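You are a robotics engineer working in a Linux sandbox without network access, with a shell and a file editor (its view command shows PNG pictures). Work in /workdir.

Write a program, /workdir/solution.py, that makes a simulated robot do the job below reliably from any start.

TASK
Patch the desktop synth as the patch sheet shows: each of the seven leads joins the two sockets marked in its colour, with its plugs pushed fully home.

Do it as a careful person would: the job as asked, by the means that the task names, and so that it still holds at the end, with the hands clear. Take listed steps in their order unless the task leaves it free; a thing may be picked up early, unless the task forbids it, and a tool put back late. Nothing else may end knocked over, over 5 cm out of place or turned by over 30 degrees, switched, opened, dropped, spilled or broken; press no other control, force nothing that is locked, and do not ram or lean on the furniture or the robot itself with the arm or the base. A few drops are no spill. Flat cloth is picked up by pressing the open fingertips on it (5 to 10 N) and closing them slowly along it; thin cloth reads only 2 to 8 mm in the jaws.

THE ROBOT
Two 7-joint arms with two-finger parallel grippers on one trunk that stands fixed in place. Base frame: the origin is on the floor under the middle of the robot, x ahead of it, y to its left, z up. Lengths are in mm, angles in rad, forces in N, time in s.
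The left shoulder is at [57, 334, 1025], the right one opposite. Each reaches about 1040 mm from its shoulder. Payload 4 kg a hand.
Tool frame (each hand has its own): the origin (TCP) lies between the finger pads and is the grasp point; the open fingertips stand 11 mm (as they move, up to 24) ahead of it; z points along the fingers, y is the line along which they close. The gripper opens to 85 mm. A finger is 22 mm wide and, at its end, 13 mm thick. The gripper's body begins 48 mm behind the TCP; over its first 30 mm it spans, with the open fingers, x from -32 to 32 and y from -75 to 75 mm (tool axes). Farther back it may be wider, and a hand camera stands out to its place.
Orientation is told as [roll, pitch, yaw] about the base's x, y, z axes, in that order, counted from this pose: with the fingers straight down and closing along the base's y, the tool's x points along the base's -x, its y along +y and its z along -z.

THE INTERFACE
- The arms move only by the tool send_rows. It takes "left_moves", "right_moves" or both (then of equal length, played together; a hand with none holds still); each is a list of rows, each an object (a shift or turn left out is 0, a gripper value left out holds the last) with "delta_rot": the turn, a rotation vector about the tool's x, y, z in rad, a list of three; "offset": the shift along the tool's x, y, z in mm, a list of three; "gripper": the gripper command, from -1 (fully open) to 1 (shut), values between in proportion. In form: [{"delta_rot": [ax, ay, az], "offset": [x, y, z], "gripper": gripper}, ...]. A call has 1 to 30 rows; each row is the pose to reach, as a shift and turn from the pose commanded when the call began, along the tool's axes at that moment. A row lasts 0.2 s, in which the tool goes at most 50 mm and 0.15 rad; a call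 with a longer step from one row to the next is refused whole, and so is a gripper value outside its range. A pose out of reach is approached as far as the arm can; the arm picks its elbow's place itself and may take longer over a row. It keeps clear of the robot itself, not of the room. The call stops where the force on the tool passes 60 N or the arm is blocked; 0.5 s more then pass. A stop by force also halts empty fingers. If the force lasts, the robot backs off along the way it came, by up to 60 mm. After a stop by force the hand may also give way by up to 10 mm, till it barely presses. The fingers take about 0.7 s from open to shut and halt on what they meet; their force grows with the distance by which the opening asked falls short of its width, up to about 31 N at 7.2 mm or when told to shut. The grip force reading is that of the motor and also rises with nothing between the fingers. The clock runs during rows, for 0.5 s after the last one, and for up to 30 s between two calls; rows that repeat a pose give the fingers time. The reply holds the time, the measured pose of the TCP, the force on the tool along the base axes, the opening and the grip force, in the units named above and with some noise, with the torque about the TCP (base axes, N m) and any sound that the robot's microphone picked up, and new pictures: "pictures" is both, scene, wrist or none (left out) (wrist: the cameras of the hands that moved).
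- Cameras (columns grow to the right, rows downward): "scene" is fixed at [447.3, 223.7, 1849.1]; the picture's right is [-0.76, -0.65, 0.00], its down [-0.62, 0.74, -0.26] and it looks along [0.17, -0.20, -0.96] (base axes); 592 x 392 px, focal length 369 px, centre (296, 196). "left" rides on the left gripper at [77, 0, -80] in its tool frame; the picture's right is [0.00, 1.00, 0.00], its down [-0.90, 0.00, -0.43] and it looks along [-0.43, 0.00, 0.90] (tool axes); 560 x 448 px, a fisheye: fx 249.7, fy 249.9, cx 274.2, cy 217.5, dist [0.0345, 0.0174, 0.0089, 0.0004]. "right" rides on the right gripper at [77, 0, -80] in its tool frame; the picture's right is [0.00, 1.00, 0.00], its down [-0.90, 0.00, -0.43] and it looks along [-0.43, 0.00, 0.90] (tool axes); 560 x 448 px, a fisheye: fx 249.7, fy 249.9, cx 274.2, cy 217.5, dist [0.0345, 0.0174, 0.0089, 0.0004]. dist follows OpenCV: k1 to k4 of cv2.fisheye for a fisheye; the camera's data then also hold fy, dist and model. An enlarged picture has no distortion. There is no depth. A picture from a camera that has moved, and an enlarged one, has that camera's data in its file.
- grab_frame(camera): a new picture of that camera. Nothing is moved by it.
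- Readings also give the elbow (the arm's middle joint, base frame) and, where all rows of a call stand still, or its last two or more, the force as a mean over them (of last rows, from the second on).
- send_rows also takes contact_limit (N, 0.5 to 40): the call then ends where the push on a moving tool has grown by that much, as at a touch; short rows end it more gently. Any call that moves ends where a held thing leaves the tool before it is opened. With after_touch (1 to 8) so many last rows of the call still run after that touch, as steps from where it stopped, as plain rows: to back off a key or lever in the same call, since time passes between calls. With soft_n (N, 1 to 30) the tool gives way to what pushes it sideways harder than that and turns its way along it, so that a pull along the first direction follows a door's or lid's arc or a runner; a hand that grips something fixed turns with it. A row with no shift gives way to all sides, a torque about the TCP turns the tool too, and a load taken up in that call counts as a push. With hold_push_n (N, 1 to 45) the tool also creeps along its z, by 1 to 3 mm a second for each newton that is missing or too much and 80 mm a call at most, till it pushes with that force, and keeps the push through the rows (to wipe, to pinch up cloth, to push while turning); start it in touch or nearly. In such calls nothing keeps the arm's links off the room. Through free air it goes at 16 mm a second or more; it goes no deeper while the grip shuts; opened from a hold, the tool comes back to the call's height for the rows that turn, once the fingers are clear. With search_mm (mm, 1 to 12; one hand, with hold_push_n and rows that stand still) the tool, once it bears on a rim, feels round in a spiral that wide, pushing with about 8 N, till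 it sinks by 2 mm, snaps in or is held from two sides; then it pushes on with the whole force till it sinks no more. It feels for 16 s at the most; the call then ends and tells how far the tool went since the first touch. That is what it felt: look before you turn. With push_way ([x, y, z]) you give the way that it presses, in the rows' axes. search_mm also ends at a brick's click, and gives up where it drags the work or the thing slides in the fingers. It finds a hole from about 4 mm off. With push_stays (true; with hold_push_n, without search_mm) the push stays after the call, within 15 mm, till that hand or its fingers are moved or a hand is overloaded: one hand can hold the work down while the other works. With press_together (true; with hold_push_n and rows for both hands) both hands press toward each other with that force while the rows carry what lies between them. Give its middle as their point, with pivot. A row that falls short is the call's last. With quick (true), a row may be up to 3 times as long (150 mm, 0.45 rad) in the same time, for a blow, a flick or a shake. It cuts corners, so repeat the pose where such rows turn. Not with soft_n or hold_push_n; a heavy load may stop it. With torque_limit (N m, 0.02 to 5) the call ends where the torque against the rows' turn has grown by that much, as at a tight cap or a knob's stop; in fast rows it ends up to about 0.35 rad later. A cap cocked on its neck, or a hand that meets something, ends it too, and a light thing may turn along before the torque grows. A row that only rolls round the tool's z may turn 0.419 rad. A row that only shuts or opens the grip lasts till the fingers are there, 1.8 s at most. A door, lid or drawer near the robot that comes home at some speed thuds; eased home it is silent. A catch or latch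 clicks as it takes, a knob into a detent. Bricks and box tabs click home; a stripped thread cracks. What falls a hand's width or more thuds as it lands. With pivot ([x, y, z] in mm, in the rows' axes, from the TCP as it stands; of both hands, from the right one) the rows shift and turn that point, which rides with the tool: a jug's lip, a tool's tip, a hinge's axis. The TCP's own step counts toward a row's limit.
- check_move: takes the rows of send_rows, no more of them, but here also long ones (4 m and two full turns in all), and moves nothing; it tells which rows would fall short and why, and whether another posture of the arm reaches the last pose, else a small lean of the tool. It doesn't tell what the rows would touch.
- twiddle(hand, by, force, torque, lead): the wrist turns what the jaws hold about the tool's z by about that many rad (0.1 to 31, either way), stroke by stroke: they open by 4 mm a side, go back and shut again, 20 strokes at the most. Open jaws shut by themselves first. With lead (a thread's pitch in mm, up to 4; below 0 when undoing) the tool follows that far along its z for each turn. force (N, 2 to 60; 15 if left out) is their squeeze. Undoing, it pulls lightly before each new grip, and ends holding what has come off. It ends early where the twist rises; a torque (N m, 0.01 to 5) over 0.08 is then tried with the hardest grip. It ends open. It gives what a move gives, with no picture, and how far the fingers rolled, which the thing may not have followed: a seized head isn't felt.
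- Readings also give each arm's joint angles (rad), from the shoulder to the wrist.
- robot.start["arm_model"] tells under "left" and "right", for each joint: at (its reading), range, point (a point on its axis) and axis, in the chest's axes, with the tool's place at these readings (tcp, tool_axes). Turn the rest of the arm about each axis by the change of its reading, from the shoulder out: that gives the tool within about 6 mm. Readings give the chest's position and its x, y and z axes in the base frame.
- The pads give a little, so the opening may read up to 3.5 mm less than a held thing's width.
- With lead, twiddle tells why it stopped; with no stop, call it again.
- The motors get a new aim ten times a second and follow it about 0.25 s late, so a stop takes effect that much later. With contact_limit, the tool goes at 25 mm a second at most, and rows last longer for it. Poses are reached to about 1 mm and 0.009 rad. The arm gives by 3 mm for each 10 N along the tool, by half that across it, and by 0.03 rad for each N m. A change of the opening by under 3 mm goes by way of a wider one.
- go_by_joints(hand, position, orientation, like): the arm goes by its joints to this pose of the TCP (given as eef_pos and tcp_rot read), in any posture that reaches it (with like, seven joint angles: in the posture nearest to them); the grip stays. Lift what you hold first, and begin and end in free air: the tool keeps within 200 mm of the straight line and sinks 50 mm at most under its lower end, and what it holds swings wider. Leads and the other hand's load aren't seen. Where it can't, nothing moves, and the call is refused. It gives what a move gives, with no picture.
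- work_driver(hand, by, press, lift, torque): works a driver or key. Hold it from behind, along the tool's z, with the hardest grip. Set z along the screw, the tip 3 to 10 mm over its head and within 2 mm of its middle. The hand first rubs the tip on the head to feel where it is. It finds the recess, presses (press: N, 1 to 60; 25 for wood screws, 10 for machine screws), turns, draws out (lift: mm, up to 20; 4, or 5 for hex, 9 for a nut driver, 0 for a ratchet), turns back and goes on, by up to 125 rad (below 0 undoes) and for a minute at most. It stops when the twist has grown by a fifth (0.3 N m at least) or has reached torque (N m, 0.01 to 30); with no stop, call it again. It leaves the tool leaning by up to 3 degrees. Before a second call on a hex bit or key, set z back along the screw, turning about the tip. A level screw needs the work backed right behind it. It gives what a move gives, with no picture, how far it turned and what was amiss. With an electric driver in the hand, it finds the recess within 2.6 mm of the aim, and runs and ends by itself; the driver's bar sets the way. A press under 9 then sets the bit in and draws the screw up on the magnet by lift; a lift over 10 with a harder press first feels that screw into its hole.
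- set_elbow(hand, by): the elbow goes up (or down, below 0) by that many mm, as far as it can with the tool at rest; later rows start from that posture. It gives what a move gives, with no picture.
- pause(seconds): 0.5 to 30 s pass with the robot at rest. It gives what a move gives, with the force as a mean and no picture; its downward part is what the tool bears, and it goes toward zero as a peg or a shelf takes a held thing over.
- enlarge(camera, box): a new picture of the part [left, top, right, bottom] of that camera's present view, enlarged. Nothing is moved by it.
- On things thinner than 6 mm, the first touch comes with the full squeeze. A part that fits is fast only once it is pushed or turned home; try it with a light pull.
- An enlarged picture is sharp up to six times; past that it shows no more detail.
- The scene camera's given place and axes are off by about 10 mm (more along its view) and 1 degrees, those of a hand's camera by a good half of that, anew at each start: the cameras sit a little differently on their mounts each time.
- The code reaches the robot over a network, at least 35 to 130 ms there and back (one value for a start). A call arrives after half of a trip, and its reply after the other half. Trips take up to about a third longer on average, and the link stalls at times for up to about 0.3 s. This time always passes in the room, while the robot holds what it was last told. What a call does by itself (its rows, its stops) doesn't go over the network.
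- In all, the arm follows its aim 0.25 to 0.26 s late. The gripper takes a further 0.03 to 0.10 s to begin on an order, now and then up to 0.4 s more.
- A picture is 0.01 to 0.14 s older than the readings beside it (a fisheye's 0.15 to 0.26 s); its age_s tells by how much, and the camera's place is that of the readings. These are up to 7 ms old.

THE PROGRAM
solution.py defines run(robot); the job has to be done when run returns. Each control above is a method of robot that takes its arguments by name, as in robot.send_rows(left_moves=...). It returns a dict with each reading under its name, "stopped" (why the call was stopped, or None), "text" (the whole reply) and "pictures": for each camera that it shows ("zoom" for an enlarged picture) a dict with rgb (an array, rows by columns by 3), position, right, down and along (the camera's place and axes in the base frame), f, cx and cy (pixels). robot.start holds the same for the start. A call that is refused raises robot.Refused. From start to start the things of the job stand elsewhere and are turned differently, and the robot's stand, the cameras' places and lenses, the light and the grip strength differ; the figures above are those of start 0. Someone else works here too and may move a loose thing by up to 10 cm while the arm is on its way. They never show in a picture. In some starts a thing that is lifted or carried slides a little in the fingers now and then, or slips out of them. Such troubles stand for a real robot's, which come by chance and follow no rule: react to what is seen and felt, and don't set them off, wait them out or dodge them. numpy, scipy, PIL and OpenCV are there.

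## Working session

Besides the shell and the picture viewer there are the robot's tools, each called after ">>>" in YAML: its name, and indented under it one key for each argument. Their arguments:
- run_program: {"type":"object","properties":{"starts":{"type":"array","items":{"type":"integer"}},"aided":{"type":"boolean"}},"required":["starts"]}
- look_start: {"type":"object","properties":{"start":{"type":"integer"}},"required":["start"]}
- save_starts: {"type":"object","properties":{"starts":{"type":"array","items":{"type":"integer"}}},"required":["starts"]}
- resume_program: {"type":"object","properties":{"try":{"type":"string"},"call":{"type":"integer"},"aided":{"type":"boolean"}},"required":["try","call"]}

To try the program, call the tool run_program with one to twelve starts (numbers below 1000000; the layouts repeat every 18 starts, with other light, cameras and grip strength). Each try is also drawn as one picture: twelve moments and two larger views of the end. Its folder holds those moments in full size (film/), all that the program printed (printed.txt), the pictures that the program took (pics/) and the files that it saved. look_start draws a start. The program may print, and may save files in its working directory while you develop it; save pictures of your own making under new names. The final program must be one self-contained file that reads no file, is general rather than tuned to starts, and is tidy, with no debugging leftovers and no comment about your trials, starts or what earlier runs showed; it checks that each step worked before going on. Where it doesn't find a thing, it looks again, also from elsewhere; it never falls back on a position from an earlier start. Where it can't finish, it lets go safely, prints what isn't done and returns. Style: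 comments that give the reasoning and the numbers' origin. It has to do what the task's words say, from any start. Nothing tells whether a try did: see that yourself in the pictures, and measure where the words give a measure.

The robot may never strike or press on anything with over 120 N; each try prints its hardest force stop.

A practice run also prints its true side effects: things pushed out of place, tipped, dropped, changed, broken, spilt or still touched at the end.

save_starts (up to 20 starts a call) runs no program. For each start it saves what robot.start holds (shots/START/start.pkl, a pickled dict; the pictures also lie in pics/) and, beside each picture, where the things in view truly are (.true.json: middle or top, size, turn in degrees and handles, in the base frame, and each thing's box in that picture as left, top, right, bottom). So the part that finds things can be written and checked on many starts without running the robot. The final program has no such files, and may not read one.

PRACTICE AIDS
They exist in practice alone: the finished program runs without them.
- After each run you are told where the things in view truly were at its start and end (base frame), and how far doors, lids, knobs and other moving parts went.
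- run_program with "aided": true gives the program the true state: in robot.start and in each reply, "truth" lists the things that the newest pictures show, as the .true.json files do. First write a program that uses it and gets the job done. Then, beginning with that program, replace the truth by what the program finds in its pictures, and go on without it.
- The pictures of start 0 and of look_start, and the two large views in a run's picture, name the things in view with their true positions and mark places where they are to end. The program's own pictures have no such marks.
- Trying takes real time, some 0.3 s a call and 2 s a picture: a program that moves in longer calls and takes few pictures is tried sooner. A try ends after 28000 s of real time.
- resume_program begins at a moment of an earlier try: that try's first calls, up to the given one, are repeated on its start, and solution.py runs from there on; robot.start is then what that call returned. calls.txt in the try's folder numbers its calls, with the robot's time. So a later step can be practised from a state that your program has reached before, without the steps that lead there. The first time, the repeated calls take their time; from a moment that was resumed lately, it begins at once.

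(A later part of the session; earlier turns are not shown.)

```bash
cd /workdir; ls; ls dev; wc -l dev/p*.py; cat dev/b.sh
```

```text
__pycache__
dev
log.txt
pics
runs
shots
solution.py
start0
v
b.sh
cam0.py
dbg.py
ds.py
e1.py
e10.py
e11.py
e12.py
e2.py
e3.py
e4.py
e5.py
e6.py
e7.py
e8.py
e9.py
ed.py
k1.py
kin0.py
lib0.py
mont.py
old011
old012
old014
old016
old019
p1_base.py
p2_arm.py
p3_view.py
p4_plug.py
p4b_sheet.py
p5_move.py
p6_survey.py
p7_hand.py
p7_job.py
p7_old.py
p8_job.py
p9_run.py
pl.py
seg.sh
sol012.py
t1.py
t10.py
t11.py
t12.py
t13.py
t14.py
t15.py
t2.py
t20.py
t21.py
t22.py
t23.py
t24.py
t25.py
t26.py
t27.py
t28.py
t29.py
t3.py
t30.py
t31.py
t32.py
t33.py
t34.py
t4.py
t5.py
t6.py
t7.py
t8.py
t9.py
tl.py
vis0.py
win.sh
    68 dev/p1_base.py
   140 dev/p2_arm.py
   160 dev/p3_view.py
   236 dev/p4_plug.py
    61 dev/p4b_sheet.py
   261 dev/p5_move.py
   203 dev/p6_survey.py
   449 dev/p7_hand.py
   325 dev/p7_job.py
   325 dev/p7_old.py
   424 dev/p8_job.py
    17 dev/p9_run.py
     5 dev/pl.py
  2674 total
#!/bin/bash
cd /workdir/dev; cat p1_base.py p2_arm.py p3_view.py p4_plug.py p4b_sheet.py p5_move.py p6_survey.py "$@" > ../solution.py; python -m py_compile ../solution.py
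```

```bash
cd /workdir/dev; cat p1_base.py p2_arm.py p3_view.py
```

```text
import itertools

import cv2
import numpy as np
from scipy import ndimage
from scipy.optimize import least_squares
from scipy.spatial.transform import Rotation

HANDS = ("left", "right")
OTHER = {"left": "right", "right": "left"}
SIDE = {"left": 1.0, "right": -1.0}
UP = np.array([0.0, 0.0, 1.0])
TOOL_ZERO = np.diag([-1.0, 1.0, -1.0])     # tool axes at roll = pitch = yaw = 0

# Sizes of the things, in mm, measured in close-up pictures.
PITCH, ROW_GAP = 40.0, 46.0                # grid of the sockets
PANEL_HEIGHT = 55.0                        # socket rings above the desk
SYNTH_BOX = (-55.0, 112.0, 182.0, 0.0)     # front, back, half width and top, from the grid's middle
SHEET_BOX = (118.0, 400.0, 260.0, 280.0)   # the space behind the synth in which the sheet stands
DESK_GUESS = 740.0                         # desk height; only a seed, the panel is measured


class Trouble(Exception):
    """A step did not work; the message says what was seen or felt."""


# --------------------------------------------------------------------------- geometry

def unit(v):
    v = np.asarray(v, float)
    return v / (np.linalg.norm(v, axis=-1, keepdims=True) + 1e-12)


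def turn(rotvec):
    return Rotation.from_rotvec(np.asarray(rotvec, float)).as_matrix()


def rotvec(R):
    return Rotation.from_matrix(R).as_rotvec()


def level(angle):
    """Horizontal unit vector with this heading."""
    return np.array([np.cos(angle), np.sin(angle), 0.0])


def tool_axes(lean, heading, roll=0.0):
    """Fingers leaning from straight down toward `heading` (degrees), camera on the near side."""
    lean, heading, roll = np.radians([lean, heading, roll])
    return turn(heading * UP) @ turn([0, -lean, 0]) @ TOOL_ZERO @ turn(roll * UP)


def swing(a, b):
    """Smallest rotation that takes direction a to direction b."""
    axis = np.cross(a, b)
    return turn(unit(axis) * np.arctan2(np.linalg.norm(axis), np.dot(a, b)))


def corners(centre, *half):
    return np.asarray(centre, float) + np.array(list(itertools.product((-1, 1), repeat=3))) * half


def socket_grid(pose, scale=1.0):
    """The 16 sockets for a synth pose (x, y, z, yaw): 1 to 8 (back row), then A to H."""
    local = [[(0.5 - row) * ROW_GAP, (3.5 - col) * PITCH, 0.0] for row in (0, 1) for col in range(8)]
    return scale * np.array(local) @ turn(pose[3] * UP).T + pose[:3]


# --------------------------------------------------------------------------- arm model

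# Balls (x, y, z, radius; tool frame) that cover the hand behind the fingertips:
# knuckles, gripper body, cameras and wrist.
HAND_BALLS = np.array([
    [0, 30, -20, 18], [0, -30, -20, 18], [0, 46, -55, 22], [0, -46, -55, 22],
    [0, 0, -78, 38], [0, 0, -118, 44], [0, 0, -160, 46], [0, 0, -205, 46], [0, 0, -255, 48],
    [77, 0, -88, 24], [56, 26, -150, 24], [56, -26, -150, 24]], float)
ARM_RADII = np.array([62.0, 50, 48, 48, 50, 66, 52, 52, 52])     # wrist ... elbow ... upper arm
RADII = np.r_[HAND_BALLS[:, 3], ARM_RADII]


def about(axis, angles):
    """Rotation matrices about a coordinate axis."""
    i, j = (axis + 1) % 3, (axis + 2) % 3
    R = np.tile(np.eye(3), (len(angles), 1, 1))
    R[:, i, i] = R[:, j, j] = np.cos(angles)
    R[:, j, i], R[:, i, j] = np.sin(angles), -np.sin(angles)
    return R


def zyz(R):
    return (np.arctan2(R[..., 1, 2], R[..., 0, 2]), np.arccos(np.clip(R[..., 2, 2], -1, 1)),
            np.arctan2(R[..., 2, 1], -R[..., 2, 0]))


class Arm:
    """The arm as a ball-hinge-ball chain. That is within 20 mm of the real one, which is
    enough to choose a posture and to keep the links off the room."""

    def __init__(self, model, chest):
        points, axes = np.array(model["point"]), unit(model["axis"])
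        R, upright = np.eye(3), []
        for axis, reading in zip(axes, model["at"]):     # undo the readings: the arm stands upright
            upright.append(R @ axis)
            R = R @ turn(-reading * axis)
        self.signs = np.sign([a[2 - i % 2] for i, a in enumerate(upright)])
        self.mount = Rotation.from_matrix(R @ np.array(model["tool_axes"]).T).as_matrix()
        self.limits = np.array(model["range"])
        self.shoulder = points[1] + chest
        self.upper = np.linalg.norm(points[3] - points[1])
        self.fore = np.linalg.norm(points[5] - points[3])
        self.hand = np.linalg.norm(model["tcp"] - points[5])

    def forward(self, q):
        """Elbow, wrist, TCP and tool axes for rows of joint angles."""
        t = (np.atleast_2d(q) * self.signs).T
        R = about(2, t[0]) @ about(1, t[1]) @ about(2, t[2])
        elbow = self.shoulder + self.upper * R[..., 2]
        R = R @ about(1, t[3])
        wrist = elbow + self.fore * R[..., 2]
        R = R @ about(2, t[4]) @ about(1, t[5]) @ about(2, t[6])
        return elbow, wrist, wrist + self.hand * R[..., 2], R @ self.mount

    def balls(self, q):
        elbow, wrist, p, R = self.forward(q)
        links = [wrist + (elbow - wrist) * k for k in np.linspace(0, 1, 6)]
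        links += [elbow + (self.shoulder - elbow) * k for k in (0.2, 0.4, 0.6)]
        hand = p[:, None] + HAND_BALLS[:, :3] @ R.transpose(0, 2, 1)
        return np.concatenate([hand, np.stack(links, 1)], 1)

    def postures(self, p, R):
        """Joint angles that reach a pose, one row for each swivel of the raised elbow."""
        reach = p - self.hand * R[:, 2] - self.shoulder
        d = np.linalg.norm(reach)
        if not 300 < d < self.upper + self.fore - 6:
            return np.zeros((0, 7))
        n = reach / d
        ahead = (d * d + self.upper ** 2 - self.fore ** 2) / (2 * d)
        high = unit(UP - n * n[2])
        swivel = np.radians(np.arange(-80, 81, 5.0))[:, None]
        out = np.cos(swivel) * high + np.sin(swivel) * np.cross(n, high)
        upper = unit(ahead * n + np.sqrt(self.upper ** 2 - ahead ** 2) * out)
        fore = unit(reach - self.upper * upper)
        hinge = unit(np.cross(upper, fore))
        first = np.stack([np.cross(hinge, upper), hinge, upper], -1)
        bend = np.arccos(np.clip(np.sum(upper * fore, 1), -1, 1))
        rest = (first @ about(1, bend)).transpose(0, 2, 1) @ R @ self.mount.T
        q = np.column_stack([*zyz(first), bend, *zyz(rest)]) * self.signs
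        flipped = q * [1, 1, 1, 1, 1, -1, 1] - np.pi * np.sign(q) * [0, 0, 0, 0, 1, 0, 1]
        q = np.concatenate([q, flipped])                 # the wrist can be bent either way
        return q[self.slack(q).min(1) > 0.1]

    def track(self, q, p, R):
        """The postures on a straight move to a pose, for rows of starting postures. The robot
        spends the least joint motion on such a move, so its elbow drifts."""
        _, _, p0, R0 = self.forward(q)
        shift, spin = p - p0, rotvec(R @ R0.transpose(0, 2, 1))
        count = int(3 + np.linalg.norm(shift[0]) / 15 + np.linalg.norm(spin[0]) / 0.1)
        nudges, path = np.vstack([np.zeros(7), 1e-4 * np.eye(7)]), []
        for k in np.arange(1, count + 1) / count:
            _, _, ps, Rs = self.forward((q[:, None] + nudges).reshape(-1, 7))
            E = np.repeat(turn(k * spin) @ R0, 8, 0) @ Rs.transpose(0, 2, 1)
            miss = np.hstack([(np.repeat(p0 + k * shift, 8, 0) - ps) / 1000,
                              (E - E.transpose(0, 2, 1))[:, [2, 0, 1], [1, 2, 0]] / 2]).reshape(-1, 8, 6)
            J = (miss[:, :1] - miss[:, 1:]) / 1e-4
            q = q + (J @ np.linalg.solve(J.transpose(0, 2, 1) @ J + 1e-5 * np.eye(6), miss[:, 0, :, None]))[..., 0]
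            path.append(q)

    def slack(self, q):
        return np.minimum(q - self.limits[:, 0], self.limits[:, 1] - q)

    def strain(self, q):
        """Grows near joint ends, near stretched or lined-up joints, with a twisted upper arm
        and with the wrist bent backward."""
        slack = self.slack(q)
        return (np.sum(2 * np.maximum(0, 0.5 - slack) ** 2 + 30 * np.maximum(0, 0.1 - slack), 1)
                + 4 * np.maximum(0, 0.55 - abs(q[:, 5])) ** 2 + 6 * np.maximum(0, 0.45 - abs(q[:, 1])) ** 2
                + 0.08 * q[:, 2] ** 2 + 0.03 * q[:, 4] ** 2 + 1.5 * (q[:, 5] < 0))


class Room:
    """What the arms have to keep clear of. The first values are cautious stand-ins that
    the survey replaces."""

    def __init__(self):
        self.desk = DESK_GUESS
        self.front = 480.0                 # x of the desk's near edge
        self.walls = [-440.0, 900.0]       # y of the desk's right and left end
        self.synth = None                  # x, y, z, yaw of the socket grid

    def to_synth(self, P):
        return (P - self.synth[:3]) @ turn(self.synth[3] * UP)

    def box_distance(self, P, box):
        front, back, half, top = box
        x, y, z = np.moveaxis(self.to_synth(P), -1, 0)
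        gaps = np.stack([np.maximum(front - x, x - back), abs(y) - half, z - top])
        return np.linalg.norm(np.maximum(gaps, 0), axis=0) + np.minimum(gaps.max(0), 0)

    def distance(self, P):
        x, y, z = np.moveaxis(P, -1, 0)
        gaps = [np.hypot(np.maximum(self.front - x, 0), np.maximum(z - self.desk, 0)),
                y - self.walls[0], self.walls[1] - y]
        if self.synth is not None:
            gaps += [self.box_distance(P, SYNTH_BOX), self.box_distance(P, SHEET_BOX)]
        return np.min(gaps, axis=0)


# --------------------------------------------------------------------------- pictures

# A hand camera's nominal place and axes (columns: right, down, along) in the tool frame.
CAMERA_AT = np.array([77.0, 0.0, -80.0])
CAMERA_AXES = np.array([[0, -0.9024, -0.4309], [1, 0, 0], [0, -0.4309, 0.9024]])


class Mount:
    """What has been learnt about one camera: how it really sits, and its colour cast."""

    def __init__(self):
        self.error = np.zeros(6)           # shift (mm) and turn (1/100 rad) in the camera's axes
        self.cast = np.zeros(2)            # what a grey thing reads in `chroma`


class View:
    """One picture with its camera; pixel middles are at whole numbers."""

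    def __init__(self, data, mount):
        self.rgb, self.mount, self.colours = data["rgb"], mount, {}
        self.given_at = np.asarray(data["position"], float)
        self.given_axes = Rotation.from_matrix(
            np.column_stack([data["right"], data["down"], data["along"]])).as_matrix()
        self.f = np.array([data["f"], data.get("fy", data["f"])])
        self.centre = np.array([data["cx"], data["cy"]]) - 0.5
        self.dist = data.get("dist")
        self.update()

    def update(self):
        self.at = self.given_at + self.given_axes @ self.mount.error[:3]
        self.axes = self.given_axes @ turn(self.mount.error[3:] / 100)

    def tool_pose(self):
        R = self.given_axes @ Rotation.from_matrix(CAMERA_AXES).as_matrix().T
        return self.given_at - R @ CAMERA_AT, R

    def project(self, P):
        d = (np.asarray(P, float) - self.at) @ self.axes
        if self.dist is None:
            return self.centre + self.f * d[..., :2] / np.maximum(d[..., 2:], 1e-3)
        angle = np.arctan2(np.hypot(d[..., :1], d[..., 1:2]), d[..., 2:])
        bent = angle * (1 + sum(k * angle ** (2 * i + 2) for i, k in enumerate(self.dist)))
        return self.centre + self.f * bent * unit(d[..., :2])

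    def rays(self, uv):
        """Lines of sight of an enlarged (undistorted) picture."""
        xy = (np.asarray(uv, float) - self.centre) / self.f
        return unit(np.concatenate([xy, np.ones_like(xy[..., :1])], -1)) @ self.axes.T

    def on_level(self, uv, z):
        d = self.rays(uv)
        return self.at + d * (z - self.at[2]) / d[..., 2:]

    def sees(self, P, border=2):
        uv = self.project(P)
        return np.all((uv > border) & (uv < np.array(self.rgb.shape[1::-1]) - 1 - border), -1)

    def sample(self, image, P):
        """Values of `image` (laid out like the picture) at a 2-D array of points."""
        uv = np.clip(self.project(P), -10, 1e4).astype(np.float32)
        return cv2.remap(image, uv[..., 0], uv[..., 1], cv2.INTER_LINEAR)

    def log_grey(self):
        return np.log(self.rgb.astype(np.float32).mean(-1) + 12)


def level_grid(x0, x1, y0, y1, z, step):
    x, y = np.meshgrid(np.arange(x0, x1, step), np.arange(y0, y1, step), indexing="ij")
    return np.stack([x, y, np.full_like(x, z, dtype=float)], -1)


def camera_pose(target, distance, R, above=0.0):
    """TCP from which the camera has `target` that far away, `above` rad over its axis."""
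    sight = R @ CAMERA_AXES @ [0, -np.sin(above), np.cos(above)]
    return np.asarray(target, float) - distance * sight - R @ CAMERA_AT


# --------------------------------------------------------------------------- the sockets

def find_sockets(view, z, region, scales, seated, known=None):
    """Best match of the 2 x 8 grid of bright rings, with the plugs that are `seated` in it: (score from
    0 to 1, the synth's pose, the 16 places). Another place than the `known` one has to match clearly better."""
    points = level_grid(*region, z, 1.0)
    grey = view.sample(view.log_grey(), points)
    radius = np.hypot(*np.mgrid[-11:12, -11:12])
    ring = np.clip(np.minimum(radius - 3.2, 8.6 - radius), 0, 1).astype(np.float32)
    match = cv2.matchTemplate(np.pad(grey, 11, mode="edge"), ring, cv2.TM_CCOEFF_NORMED)
    match = np.clip(np.nan_to_num(match), 0, 1) ** 2 * view.sees(points, 8)
    # With one end hidden, a grid that is a column off has as many rings; but it reaches onto the wood.
    brown = cv2.blur(view.sample(sum(colour_map(view, name) for name in ("wood", "orange", "red")), points), (15, 15))
    maps = {None: cv2.GaussianBlur(cv2.dilate(match, np.ones((3, 3))), (0, 0), 1.0) - 0.6 * brown}
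    for colour in set(seated.values()):    # a plug's colour begins just over the ring and reaches up from it
        below, foot, top = (cv2.blur(view.sample(colour_map(view, colour), points + height * UP), (7, 7))
                            for height in (-6, 2, 28))
        maps[colour] = 0.7 * (1 - below) * foot * top
    (rows, cols), pad = match.shape, 180
    padded, best = [np.pad(maps[seated.get(k)], pad) for k in range(16)], (-1.0, None, None)
    elsewhere = 0 if known is None else 0.04 * (np.linalg.norm(points[::2, ::2] - known[:3], axis=-1) > 15)
    for yaw, scale in itertools.product(np.radians(np.arange(-30, 31)), scales):
        steps = np.round(socket_grid(np.array([0, 0, 0, yaw]), scale)[:, :2]).astype(int) + pad
        total = sum(image[a:a + rows:2, b:b + cols:2] for image, (a, b) in zip(padded, steps)) / 16 - elsewhere
        if total.max() > best[0]:
            i, j = np.unravel_index(total.argmax(), total.shape)
            pose = np.r_[points[2 * i, 2 * j], yaw]
            best = (total.max(), pose, socket_grid(pose, scale))
    return best


def ring_pixel(view, grey, guess):
    """Middle of the socket ring near `guess`, from its outer edge; None if it is hidden."""
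    angles = np.arange(40) * np.pi / 20
    spokes = np.column_stack([np.cos(angles), np.sin(angles), np.zeros(40)])
    terms = np.column_stack([spokes[:, :2], np.ones(40)])
    middle = np.array(guess, float)
    for near, far in ((5, 12), (6, 10.5), (6.5, 10)):
        radii = np.arange(near, far, 0.125)
        points = middle + spokes[:, None] * radii[:, None]
        if not view.sees(points).all():
            return None
        fall = -ndimage.gaussian_filter1d(view.sample(grey, points), 4, order=1, mode="nearest")
        peak = fall.argmax(1)
        weight = np.clip(fall.max(1) / 0.02, 0, 1) * (peak > 0) * (peak < len(radii) - 1)
        if (weight > 0.5).sum() < 26:
            return None
        w = weight
        for _ in range(4):
            fit = np.linalg.lstsq(terms * w[:, None], radii[peak] * w, rcond=None)[0]
            miss = radii[peak] - terms @ fit
            w = weight / np.hypot(1, miss / 0.3)
        middle[:2] += fit[:2]
    return view.project(middle) if np.median(abs(miss)) < 0.3 and 7.3 < fit[2] < 8.9 else None


def ring_pixels(view, guesses):
    grey = view.log_grey()
    found = {i: ring_pixel(view, grey, guess) for i, guess in enumerate(guesses)}
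    return {i: uv for i, uv in found.items() if uv is not None}


def adjust(sightings, synth, mounts):
    """Fit the synth's pose and the cameras' mounting errors to all sightings of rings."""
    # Priors: a mount is off by some 6 mm and 0.01 rad; a ring is measured to 0.3 mm, but the
    # rings of one picture share the error of the arm's pose, so they count for less.
    prior = np.tile([0.12, 0.12, 0.12, 0.7, 0.7, 0.7], len(mounts))

    def misses(x):
        for k, mount in enumerate(mounts):
            mount.error = x[4 + 6 * k:10 + 6 * k].copy()
        grid, out = socket_grid(x[:4]), [x[4:] * prior]
        for view, rings in sightings:
            view.update()
            seen = view.on_level(list(rings.values()), x[2])
            out.append((seen - grid[list(rings)])[:, :2].ravel())
        return np.concatenate(out)

    start = np.concatenate([synth] + [mount.error for mount in mounts])
    x = least_squares(misses, start, loss="soft_l1", f_scale=0.6).x
    return x[:4], np.sqrt(np.mean(misses(x)[len(prior):] ** 2))
```

```bash
cd /workdir/dev; cat p4_plug.py p4b_sheet.py
```

```text
# --------------------------------------------------------------------------- colours

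# Each colour as a line from pale (with a highlight on it) to deep, in log(R/G), log(G/B).
# The desk's wood is the reference that takes a camera's colour cast out.
WOOD = np.array([0.22, 0.26])
TINTS = {"red": ((0.55, 0.03), (1.4, 0.0)), "yellow": ((0.12, 0.70), (0.2, 2.2)),
         "white": ((0.02, 0.02), (-0.04, -0.08)), "green": ((-0.42, 0.34), (-1.2, 0.75)),
         "blue": ((-0.16, -0.38), (-0.7, -0.9)), "orange": ((0.47, 0.56), (0.68, 1.25)),
         "purple": ((0.25, -0.45), (0.65, -1.15)), "wood": ((0.17, 0.20), (0.30, 0.35))}
COLOURS = [name for name in TINTS if name != "wood"]


def chroma(rgb):
    logs = np.log(np.asarray(rgb, np.float32) + 6)
    return logs[..., :2] - logs[..., 1:]


def colour_cast(view, desk_points):
    tint = chroma(view.sample(view.rgb, desk_points))[view.sees(desk_points)]
    return np.median(tint[tint.min(1) > 0.08], axis=0) - WOOD


def tint_gaps(tint):
    """Distance from each entry of TINTS, stacked along a new first axis."""
    gaps = []
    for pale, deep in np.float32(list(TINTS.values())):
        line = deep - pale
        share = np.clip((tint - pale) @ line / (line @ line), 0, 1)
        gaps.append(np.linalg.norm(tint - pale - share[..., None] * line, axis=-1))
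    return np.array(gaps)


def colour_map(view, colour):
    """For each pixel, from 0 to 1: how surely it has this colour."""
    if not view.colours:
        smooth = cv2.GaussianBlur(view.rgb.astype(np.float32), (0, 0), 1.0)
        gaps = tint_gaps(chroma(smooth) - view.mount.cast.astype(np.float32))
        weights = np.exp((gaps.min(0) - gaps) / 0.04)
        view.colours = dict(zip(TINTS, weights / weights.sum(0)))
        # White is a grey that is brighter than the wood around it.
        grey = np.log(smooth.mean(-1) + 12)
        wood = view.colours["wood"] + 1e-4
        around = cv2.blur(grey * wood, (151, 151)) / cv2.blur(wood, (151, 151))
        view.colours["grey"] = view.colours["white"]
        view.colours["white"] = view.colours["grey"] * np.clip((grey - around + 0.2) / 0.3, 0, 1)
    return view.colours[colour]


# --------------------------------------------------------------------------- plugs

# A plug along its axis, from the shoulder that meets the socket: the pin's tip, and where the
# metal collar, the barrel and the conical strain relief end.
TIP, COLLAR, BARREL, RELIEF = 30.0, -4.0, -36.0, -46.0
MIDDLE = (COLLAR + BARREL) / 2
PIN_RADIUS, BARREL_RADIUS = 3.1, 7.0


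class Plug:
    def __init__(self, at, way, score=0.0):
        self.at, self.way, self.score = np.array(at, float), unit(way), score

    def point(self, s):
        return self.at + np.multiply.outer(s, self.way)

    def box(self, margin):
        return np.concatenate([corners(self.point(s), margin, margin, margin) for s in (TIP, RELIEF)])

    def moved(self, R, shift=0.0):
        return Plug(R @ self.at + shift, R @ self.way, self.score)

    def pointed(self, way):
        """The plug turned to this direction about the middle of its barrel."""
        return Plug(self.point(MIDDLE) - MIDDLE * unit(way), way, self.score)


def across(eye, at, way):
    """Unit vectors square to a plug: sideways in the picture, and toward the camera."""
    side = unit(np.cross(way, eye - at))
    return side, np.cross(side, way)


def plug_pattern(colour):
    """Sample points (along, sideways, toward the camera) with weights: the barrel and the start
    of the cable have the colour; what lies beside them and ahead of the barrel has not."""
    rows = []
    for along, sideways, radius, weight in (
            (np.arange(-34, -5, 4.0), (-5.2, -2, 2, 5.2), BARREL_RADIUS, 0.8),
            ((-40, -44, -49, -54), (-1, 1), 2.5, 0.2),
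            (np.arange(-34, -5, 4.0), (-9.5, 9.5), 0, -0.7),
            ((-43, -47, -51), (-6.5, 6.5), 0, -0.35),
            ((4, 8, 12, 18), (-6, 6), 0, -0.35),
            ((36, 39, 42) if colour == "white" else (-2, 8, 12), (-1.5, 1.5), 7 if colour != "white" else 0, -0.3)):
        cells = list(itertools.product(along, sideways))
        rows += [(s, t, np.sqrt(max(radius ** 2 - t * t, 0)) if s < 0 else 0, weight / len(cells))
                 for s, t in cells]
    return np.array(rows)[:, :3], np.array(rows)[:, 3]


def pattern_scores(view, colour, middles, ways):
    """How well plugs with these barrel middles and directions match, up to 1."""
    local, weights = plug_pattern(colour)
    local = local - [MIDDLE, 0, 0]
    axes = np.stack([ways, *across(view.at, middles, ways)], 1)
    return view.sample(colour_map(view, colour), middles[:, None] + local @ axes) @ weights


def find_plugs(view, colour, origin, normal, ways, allowed=None, depths=(0.0,)):
    """Plugs of one colour, best first. Their barrels are looked for in the plane through `origin`
    (or `depths` off it), pointing one of the `ways`; `allowed` tells which places may hold one."""
    share = colour_map(view, colour)
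    scale = view.f[0] / np.linalg.norm(origin - view.at)           # pixels to the mm
    thick = ndimage.distance_transform_edt(cv2.GaussianBlur(share, (0, 0), 0.8 * scale) > 0.45)
    rows, cols = np.nonzero(thick[::2, ::2] > 2.0 * scale)
    thick, rays = thick[2 * rows, 2 * cols], view.rays(2 * np.column_stack([cols, rows]))
    reach = (origin - view.at) @ normal / (rays @ normal)
    places, thick = view.at + rays * reach[:, None], thick * reach / view.f[0]
    keep = (reach > 0) & (thick > 3.4) & (thick < 13)             # wider than a cable, no broad thing
    if allowed is not None:
        keep &= allowed(places)
    places, thick, plugs = places[keep], thick[keep], []
    first, second = np.linalg.svd([normal])[2][1:]
    for _ in range(60):
        if not len(places):
            break
        seed = places[abs(thick - BARREL_RADIUS).argmin()]
        far = np.linalg.norm(places - seed, axis=1) > 11
        places, thick = places[far], thick[far]
        middle, options = seed, np.array(ways)
        for step, shifts in ((4.0, depths), (1.6, (0.0,)), (0.7, (0.0,))):
            middles = np.array([middle + step * (a * first + b * second) + c * unit(middle - view.at)
                                for a in range(-2, 3) for b in range(-2, 3) for c in shifts])
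            scores = pattern_scores(view, colour, np.repeat(middles, len(options), 0),
                                    np.tile(options, (len(middles), 1)))
            off_plane = np.repeat(abs((middles - origin) @ normal), len(options))
            i, j = divmod((scores - 0.001 * off_plane).argmax(), len(options))     # ties go to the plane
            middle, way = middles[i], options[j]
            options = np.array([turn(k * step * 0.015 * normal) @ way for k in range(-2, 3)])
            if scores.max() < 0.2:
                break
        plugs.append(Plug(middle - way * MIDDLE, way, scores.max()))
    best = []
    for plug in sorted(plugs, key=lambda plug: -plug.score):
        barrel = view.project(plug.point([-32, -20, -8]))[:, None]
        if plug.score > 0.35 and all(np.linalg.norm(barrel - view.project(
                other.point(np.arange(RELIEF, 0, 4))), axis=-1).min() > 8 * scale for other in best):
            best.append(plug)
    return best


def white_way_round(view, plug):
    """A bright pin looks like a white cable, but it ends while the cable goes on."""
    middle = plug.point(BARREL / 2)
    spokes = turn(np.radians(np.arange(-45, 46, 1.5))[:, None] * UP) @ plug.way
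    reach = np.array([[38], [43], [48]])[..., None] * spokes - BARREL / 2 * plug.way
    ahead, behind = (view.sample(colour_map(view, "white"), middle + sign * reach - 3 * UP).max(1).mean()
                     for sign in (1, -1))
    return Plug(plug.point(BARREL), -plug.way, plug.score) if ahead > behind + 0.25 else plug


def plug_edges(eye, at, way):
    """A plug's edges as seen from `eye`: rows of points, and the direction across each edge."""
    side, toward = across(eye, at, way)
    sight, gap = unit(eye - at), (eye - at) @ toward
    steps, points, normals = np.linspace(0, 1, 7)[:, None], [], []
    for a, b, radius in ((-34, -27, BARREL_RADIUS), (-25, -18, BARREL_RADIUS), (-14, -11, BARREL_RADIUS),
                         (-10, -8, BARREL_RADIUS), (-7, -5, BARREL_RADIUS), (7, 16, PIN_RADIUS),
                         (17, 26, PIN_RADIUS), (-45, -41, 3.25 + 0.55 * steps)):
        lean = np.mean(radius) / max(gap, 20)
        for sign in (-1, 1):
            rim = radius * (sign * np.sqrt(1 - lean ** 2) * side + lean * toward)
            points.append(at + (a + (b - a) * steps) * way + rim)
            normals.append(sign * side)
    along = unit(way - sight * (sight @ way))
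    # The barrel's end is told by its outline beside the relief: the far rim if seen from behind.
    rear = np.sign((eye - at) @ way - BARREL) * toward
    for s, radius, depth, angles in (
            (COLLAR, BARREL_RADIUS, toward, (steps - 0.5) * 1.4),
            (BARREL, BARREL_RADIUS, rear, np.sign(steps - 0.45) * 0.8 + (steps - 0.5) * 0.3),
            (TIP - PIN_RADIUS, PIN_RADIUS, along, (steps - 0.5) * 1.4)):
        points.append(at + s * way + radius * (np.sin(angles) * side + np.cos(angles) * depth))
        normals.append(along)
    return np.array(points), np.array(normals)


def behind_fingers(eye, pose, points):
    """Which points the closed fingers of a hand at `pose` hide or shade, seen from `eye`."""
    p, R = pose
    eye, rays = (eye - p) @ R, (points - eye) @ R + 1e-9
    hidden = False
    for finger in ([[-12, 6.3, -60], [12, 21, 24]], [[-12, -21, -60], [12, -6.3, 24]]):
        shares = np.sort([(corner - eye) / rays for corner in finger], axis=0)
        hidden = hidden | (shares[0].max(-1) < np.minimum(shares[1].min(-1), 1))
    return hidden


def soften(misses):
    return np.sign(misses) * np.sqrt(np.log1p(misses ** 2))


def fit_plug(view, guess, prior, hidden=None):
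    """Refine a plug's pose on its edges. `prior(at, way)` gives further misses, each divided by its
    spread; `hidden(points)` tells what cannot be seen. The score is the share of the edges that fit."""
    first, second = np.linalg.svd([guess.way])[2][1:]
    image = view.rgb.astype(np.float32)

    def pose(x):
        return guess.at + x[:3], unit(guess.way + (x[3] * first + x[4] * second) / 30)

    def edge_misses(x):
        uv = view.project(plug_edges(view.at, *pose(x))[0]).mean(1)
        return np.sum(uv * direction, 1) - wanted

    x = np.zeros(5)
    for reach in (2.2, 1.2, 0.7, 0.5):
        offsets = np.arange(-2 * reach - 0.6, 2 * reach + 0.61, 0.1)
        points, normals = plug_edges(view.at, *pose(x))
        strips = points[:, :, None] + offsets[:, None] * normals[:, None, None]
        profile = view.sample(image, strips.reshape(-1, len(offsets), 3)).reshape(strips.shape).mean(1)
        slope = np.linalg.norm(ndimage.gaussian_filter1d(profile, 2.0, axis=1, order=1, mode="nearest"), axis=-1)
        peak = np.clip((slope * np.exp(-0.5 * (offsets / reach) ** 2)).argmax(1), 3, len(offsets) - 4)
        near = peak[:, None] + np.arange(-3, 4)
        power = np.take_along_axis(slope, near, 1)
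        share = power - power.min(1, keepdims=True) + 1e-6
        middle = view.project(points).mean(1)
        step = view.project(points + normals[:, None]).mean(1) - middle
        direction = step / np.sum(step ** 2, 1, keepdims=True)             # pixels to mm across the edge
        wanted = np.sum(middle * direction, 1) + np.sum(offsets[near] * share, 1) / share.sum(1)
        shown = view.sees(points).all(1) & (True if hidden is None else hidden(points).mean(1) < 0.2)
        weight = np.clip(power.max(1) / 4, 0, 1) * shown
        wide = max(1.5, 5 * reach - 2)     # an edge that is far off is another thing's and counts little
        x = least_squares(lambda x: np.r_[prior(*pose(x)), wide * soften(weight * edge_misses(x) / 0.1 / wide)], x).x
    plug = Plug(*pose(x), np.sum(np.sqrt(weight) * (abs(edge_misses(x)) < 0.24)) / max(shown.sum(), 7))
    plug.misses, plug.weights = edge_misses(x), weight  # log
    return plug


# --------------------------------------------------------------------------- the patch sheet

# Middles of the 16 discs on the sheet's grey diagram, as shares of its width and height.
DISCS = np.array([[0.0725 + 0.1221 * col, 0.305 + 0.39 * row] for row in (0, 1) for col in range(8)])


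def outline_corners(outline):
    """Corners of a rounded four-sided outline, from lines fitted to its sides; None for other shapes."""
    quad = cv2.boxPoints(cv2.minAreaRect(outline))
    for _ in range(5):
        sides = np.roll(quad, -1, 0) - quad
        along = np.einsum("nki,ki->nk", outline[:, None] - quad, sides) / np.sum(sides ** 2, 1)
        gaps = abs(np.einsum("nki,ki->nk", outline[:, None] - quad, unit(sides)[:, ::-1] * [1, -1]))
        lines = []
        for k in range(4):
            points = outline[(gaps.argmin(1) == k) & (abs(along[:, k] - 0.5) < 0.4)]
            if len(points) < 20:
                return None
            dx, dy, x, y = cv2.fitLine(points, cv2.DIST_L1, 0, 0.01, 0.01).ravel()
            lines.append([dy, -dx, dx * y - dy * x])
        meets = np.cross(np.roll(lines, 1, 0), lines)
        quad = meets[:, :2] / meets[:, 2:]
    return quad if np.percentile(gaps.min(1), 80) < 2 else None


def read_discs(view, quad):
    """{colour: its two sockets} from the diagram with these corners, or None if that makes no patch."""
    sight = view.rays(quad)
    left = np.argsort(-sight[:, 1] / sight[:, 0]).reshape(2, 2)
    order = [sorted(pair, key=lambda k: -sight[k, 2] / sight[k, 0]) for pair in left]
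    square = np.float32([[0, 0], [0, 1], [1, 0], [1, 1]])
    homography = cv2.getPerspectiveTransform(square, np.float32(quad[np.ravel(order)]))
    spots = np.array([[a * 0.007, b * 0.018] for a in (-1, 0, 1) for b in (-1, 0, 1)])
    uv = cv2.perspectiveTransform(np.float32(DISCS[:, None] + spots), homography)
    shares = np.array([cv2.remap(colour_map(view, c), uv, None, cv2.INTER_LINEAR).mean(1) for c in COLOURS])
    patch = {c: np.nonzero(share > 0.5)[0].tolist() for c, share in zip(COLOURS, shares)}
    # An unused socket has a black middle; the white lead's discs are brighter than the field beside them.
    grey, field = (cv2.remap(view.log_grey(), places, None, cv2.INTER_LINEAR) for places in (
        uv, cv2.perspectiveTransform(np.float32(DISCS[:, None] + spots + [0.05, 0]), homography)))
    plain = np.delete(shares, COLOURS.index("white"), 0).max(0) < 0.5
    patch["white"] = np.nonzero(plain & (np.median(grey, 1) > np.median(field) + 0.1))[0].tolist()
    return patch if all(len(pair) == 2 for pair in patch.values()) else None


def read_sheet(view):
    """The diagram is the darker field with the coloured discs, framed by white paper."""
    grey = cv2.GaussianBlur(view.log_grey(), (0, 0), 0.7)
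    coloured = sum(colour_map(view, c) for c in COLOURS if c != "white") > 0.5
    for limit in np.arange(np.percentile(grey, 25), grey.max(), 0.04):
        dark = cv2.morphologyEx(np.uint8((grey < limit) | coloured), cv2.MORPH_OPEN, np.ones((5, 5)))
        labels, count = ndimage.label(dark)
        for label in np.nonzero(np.bincount(labels[coloured], minlength=count + 1)[1:] > 400)[0] + 1:
            outline = max(cv2.findContours(np.uint8(labels == label), cv2.RETR_EXTERNAL,
                                           cv2.CHAIN_APPROX_NONE)[0], key=len)
            quad = outline_corners(np.float32(outline[:, 0]))
            patch = None if quad is None else read_discs(view, quad)
            if patch:
                return patch
    return None
```

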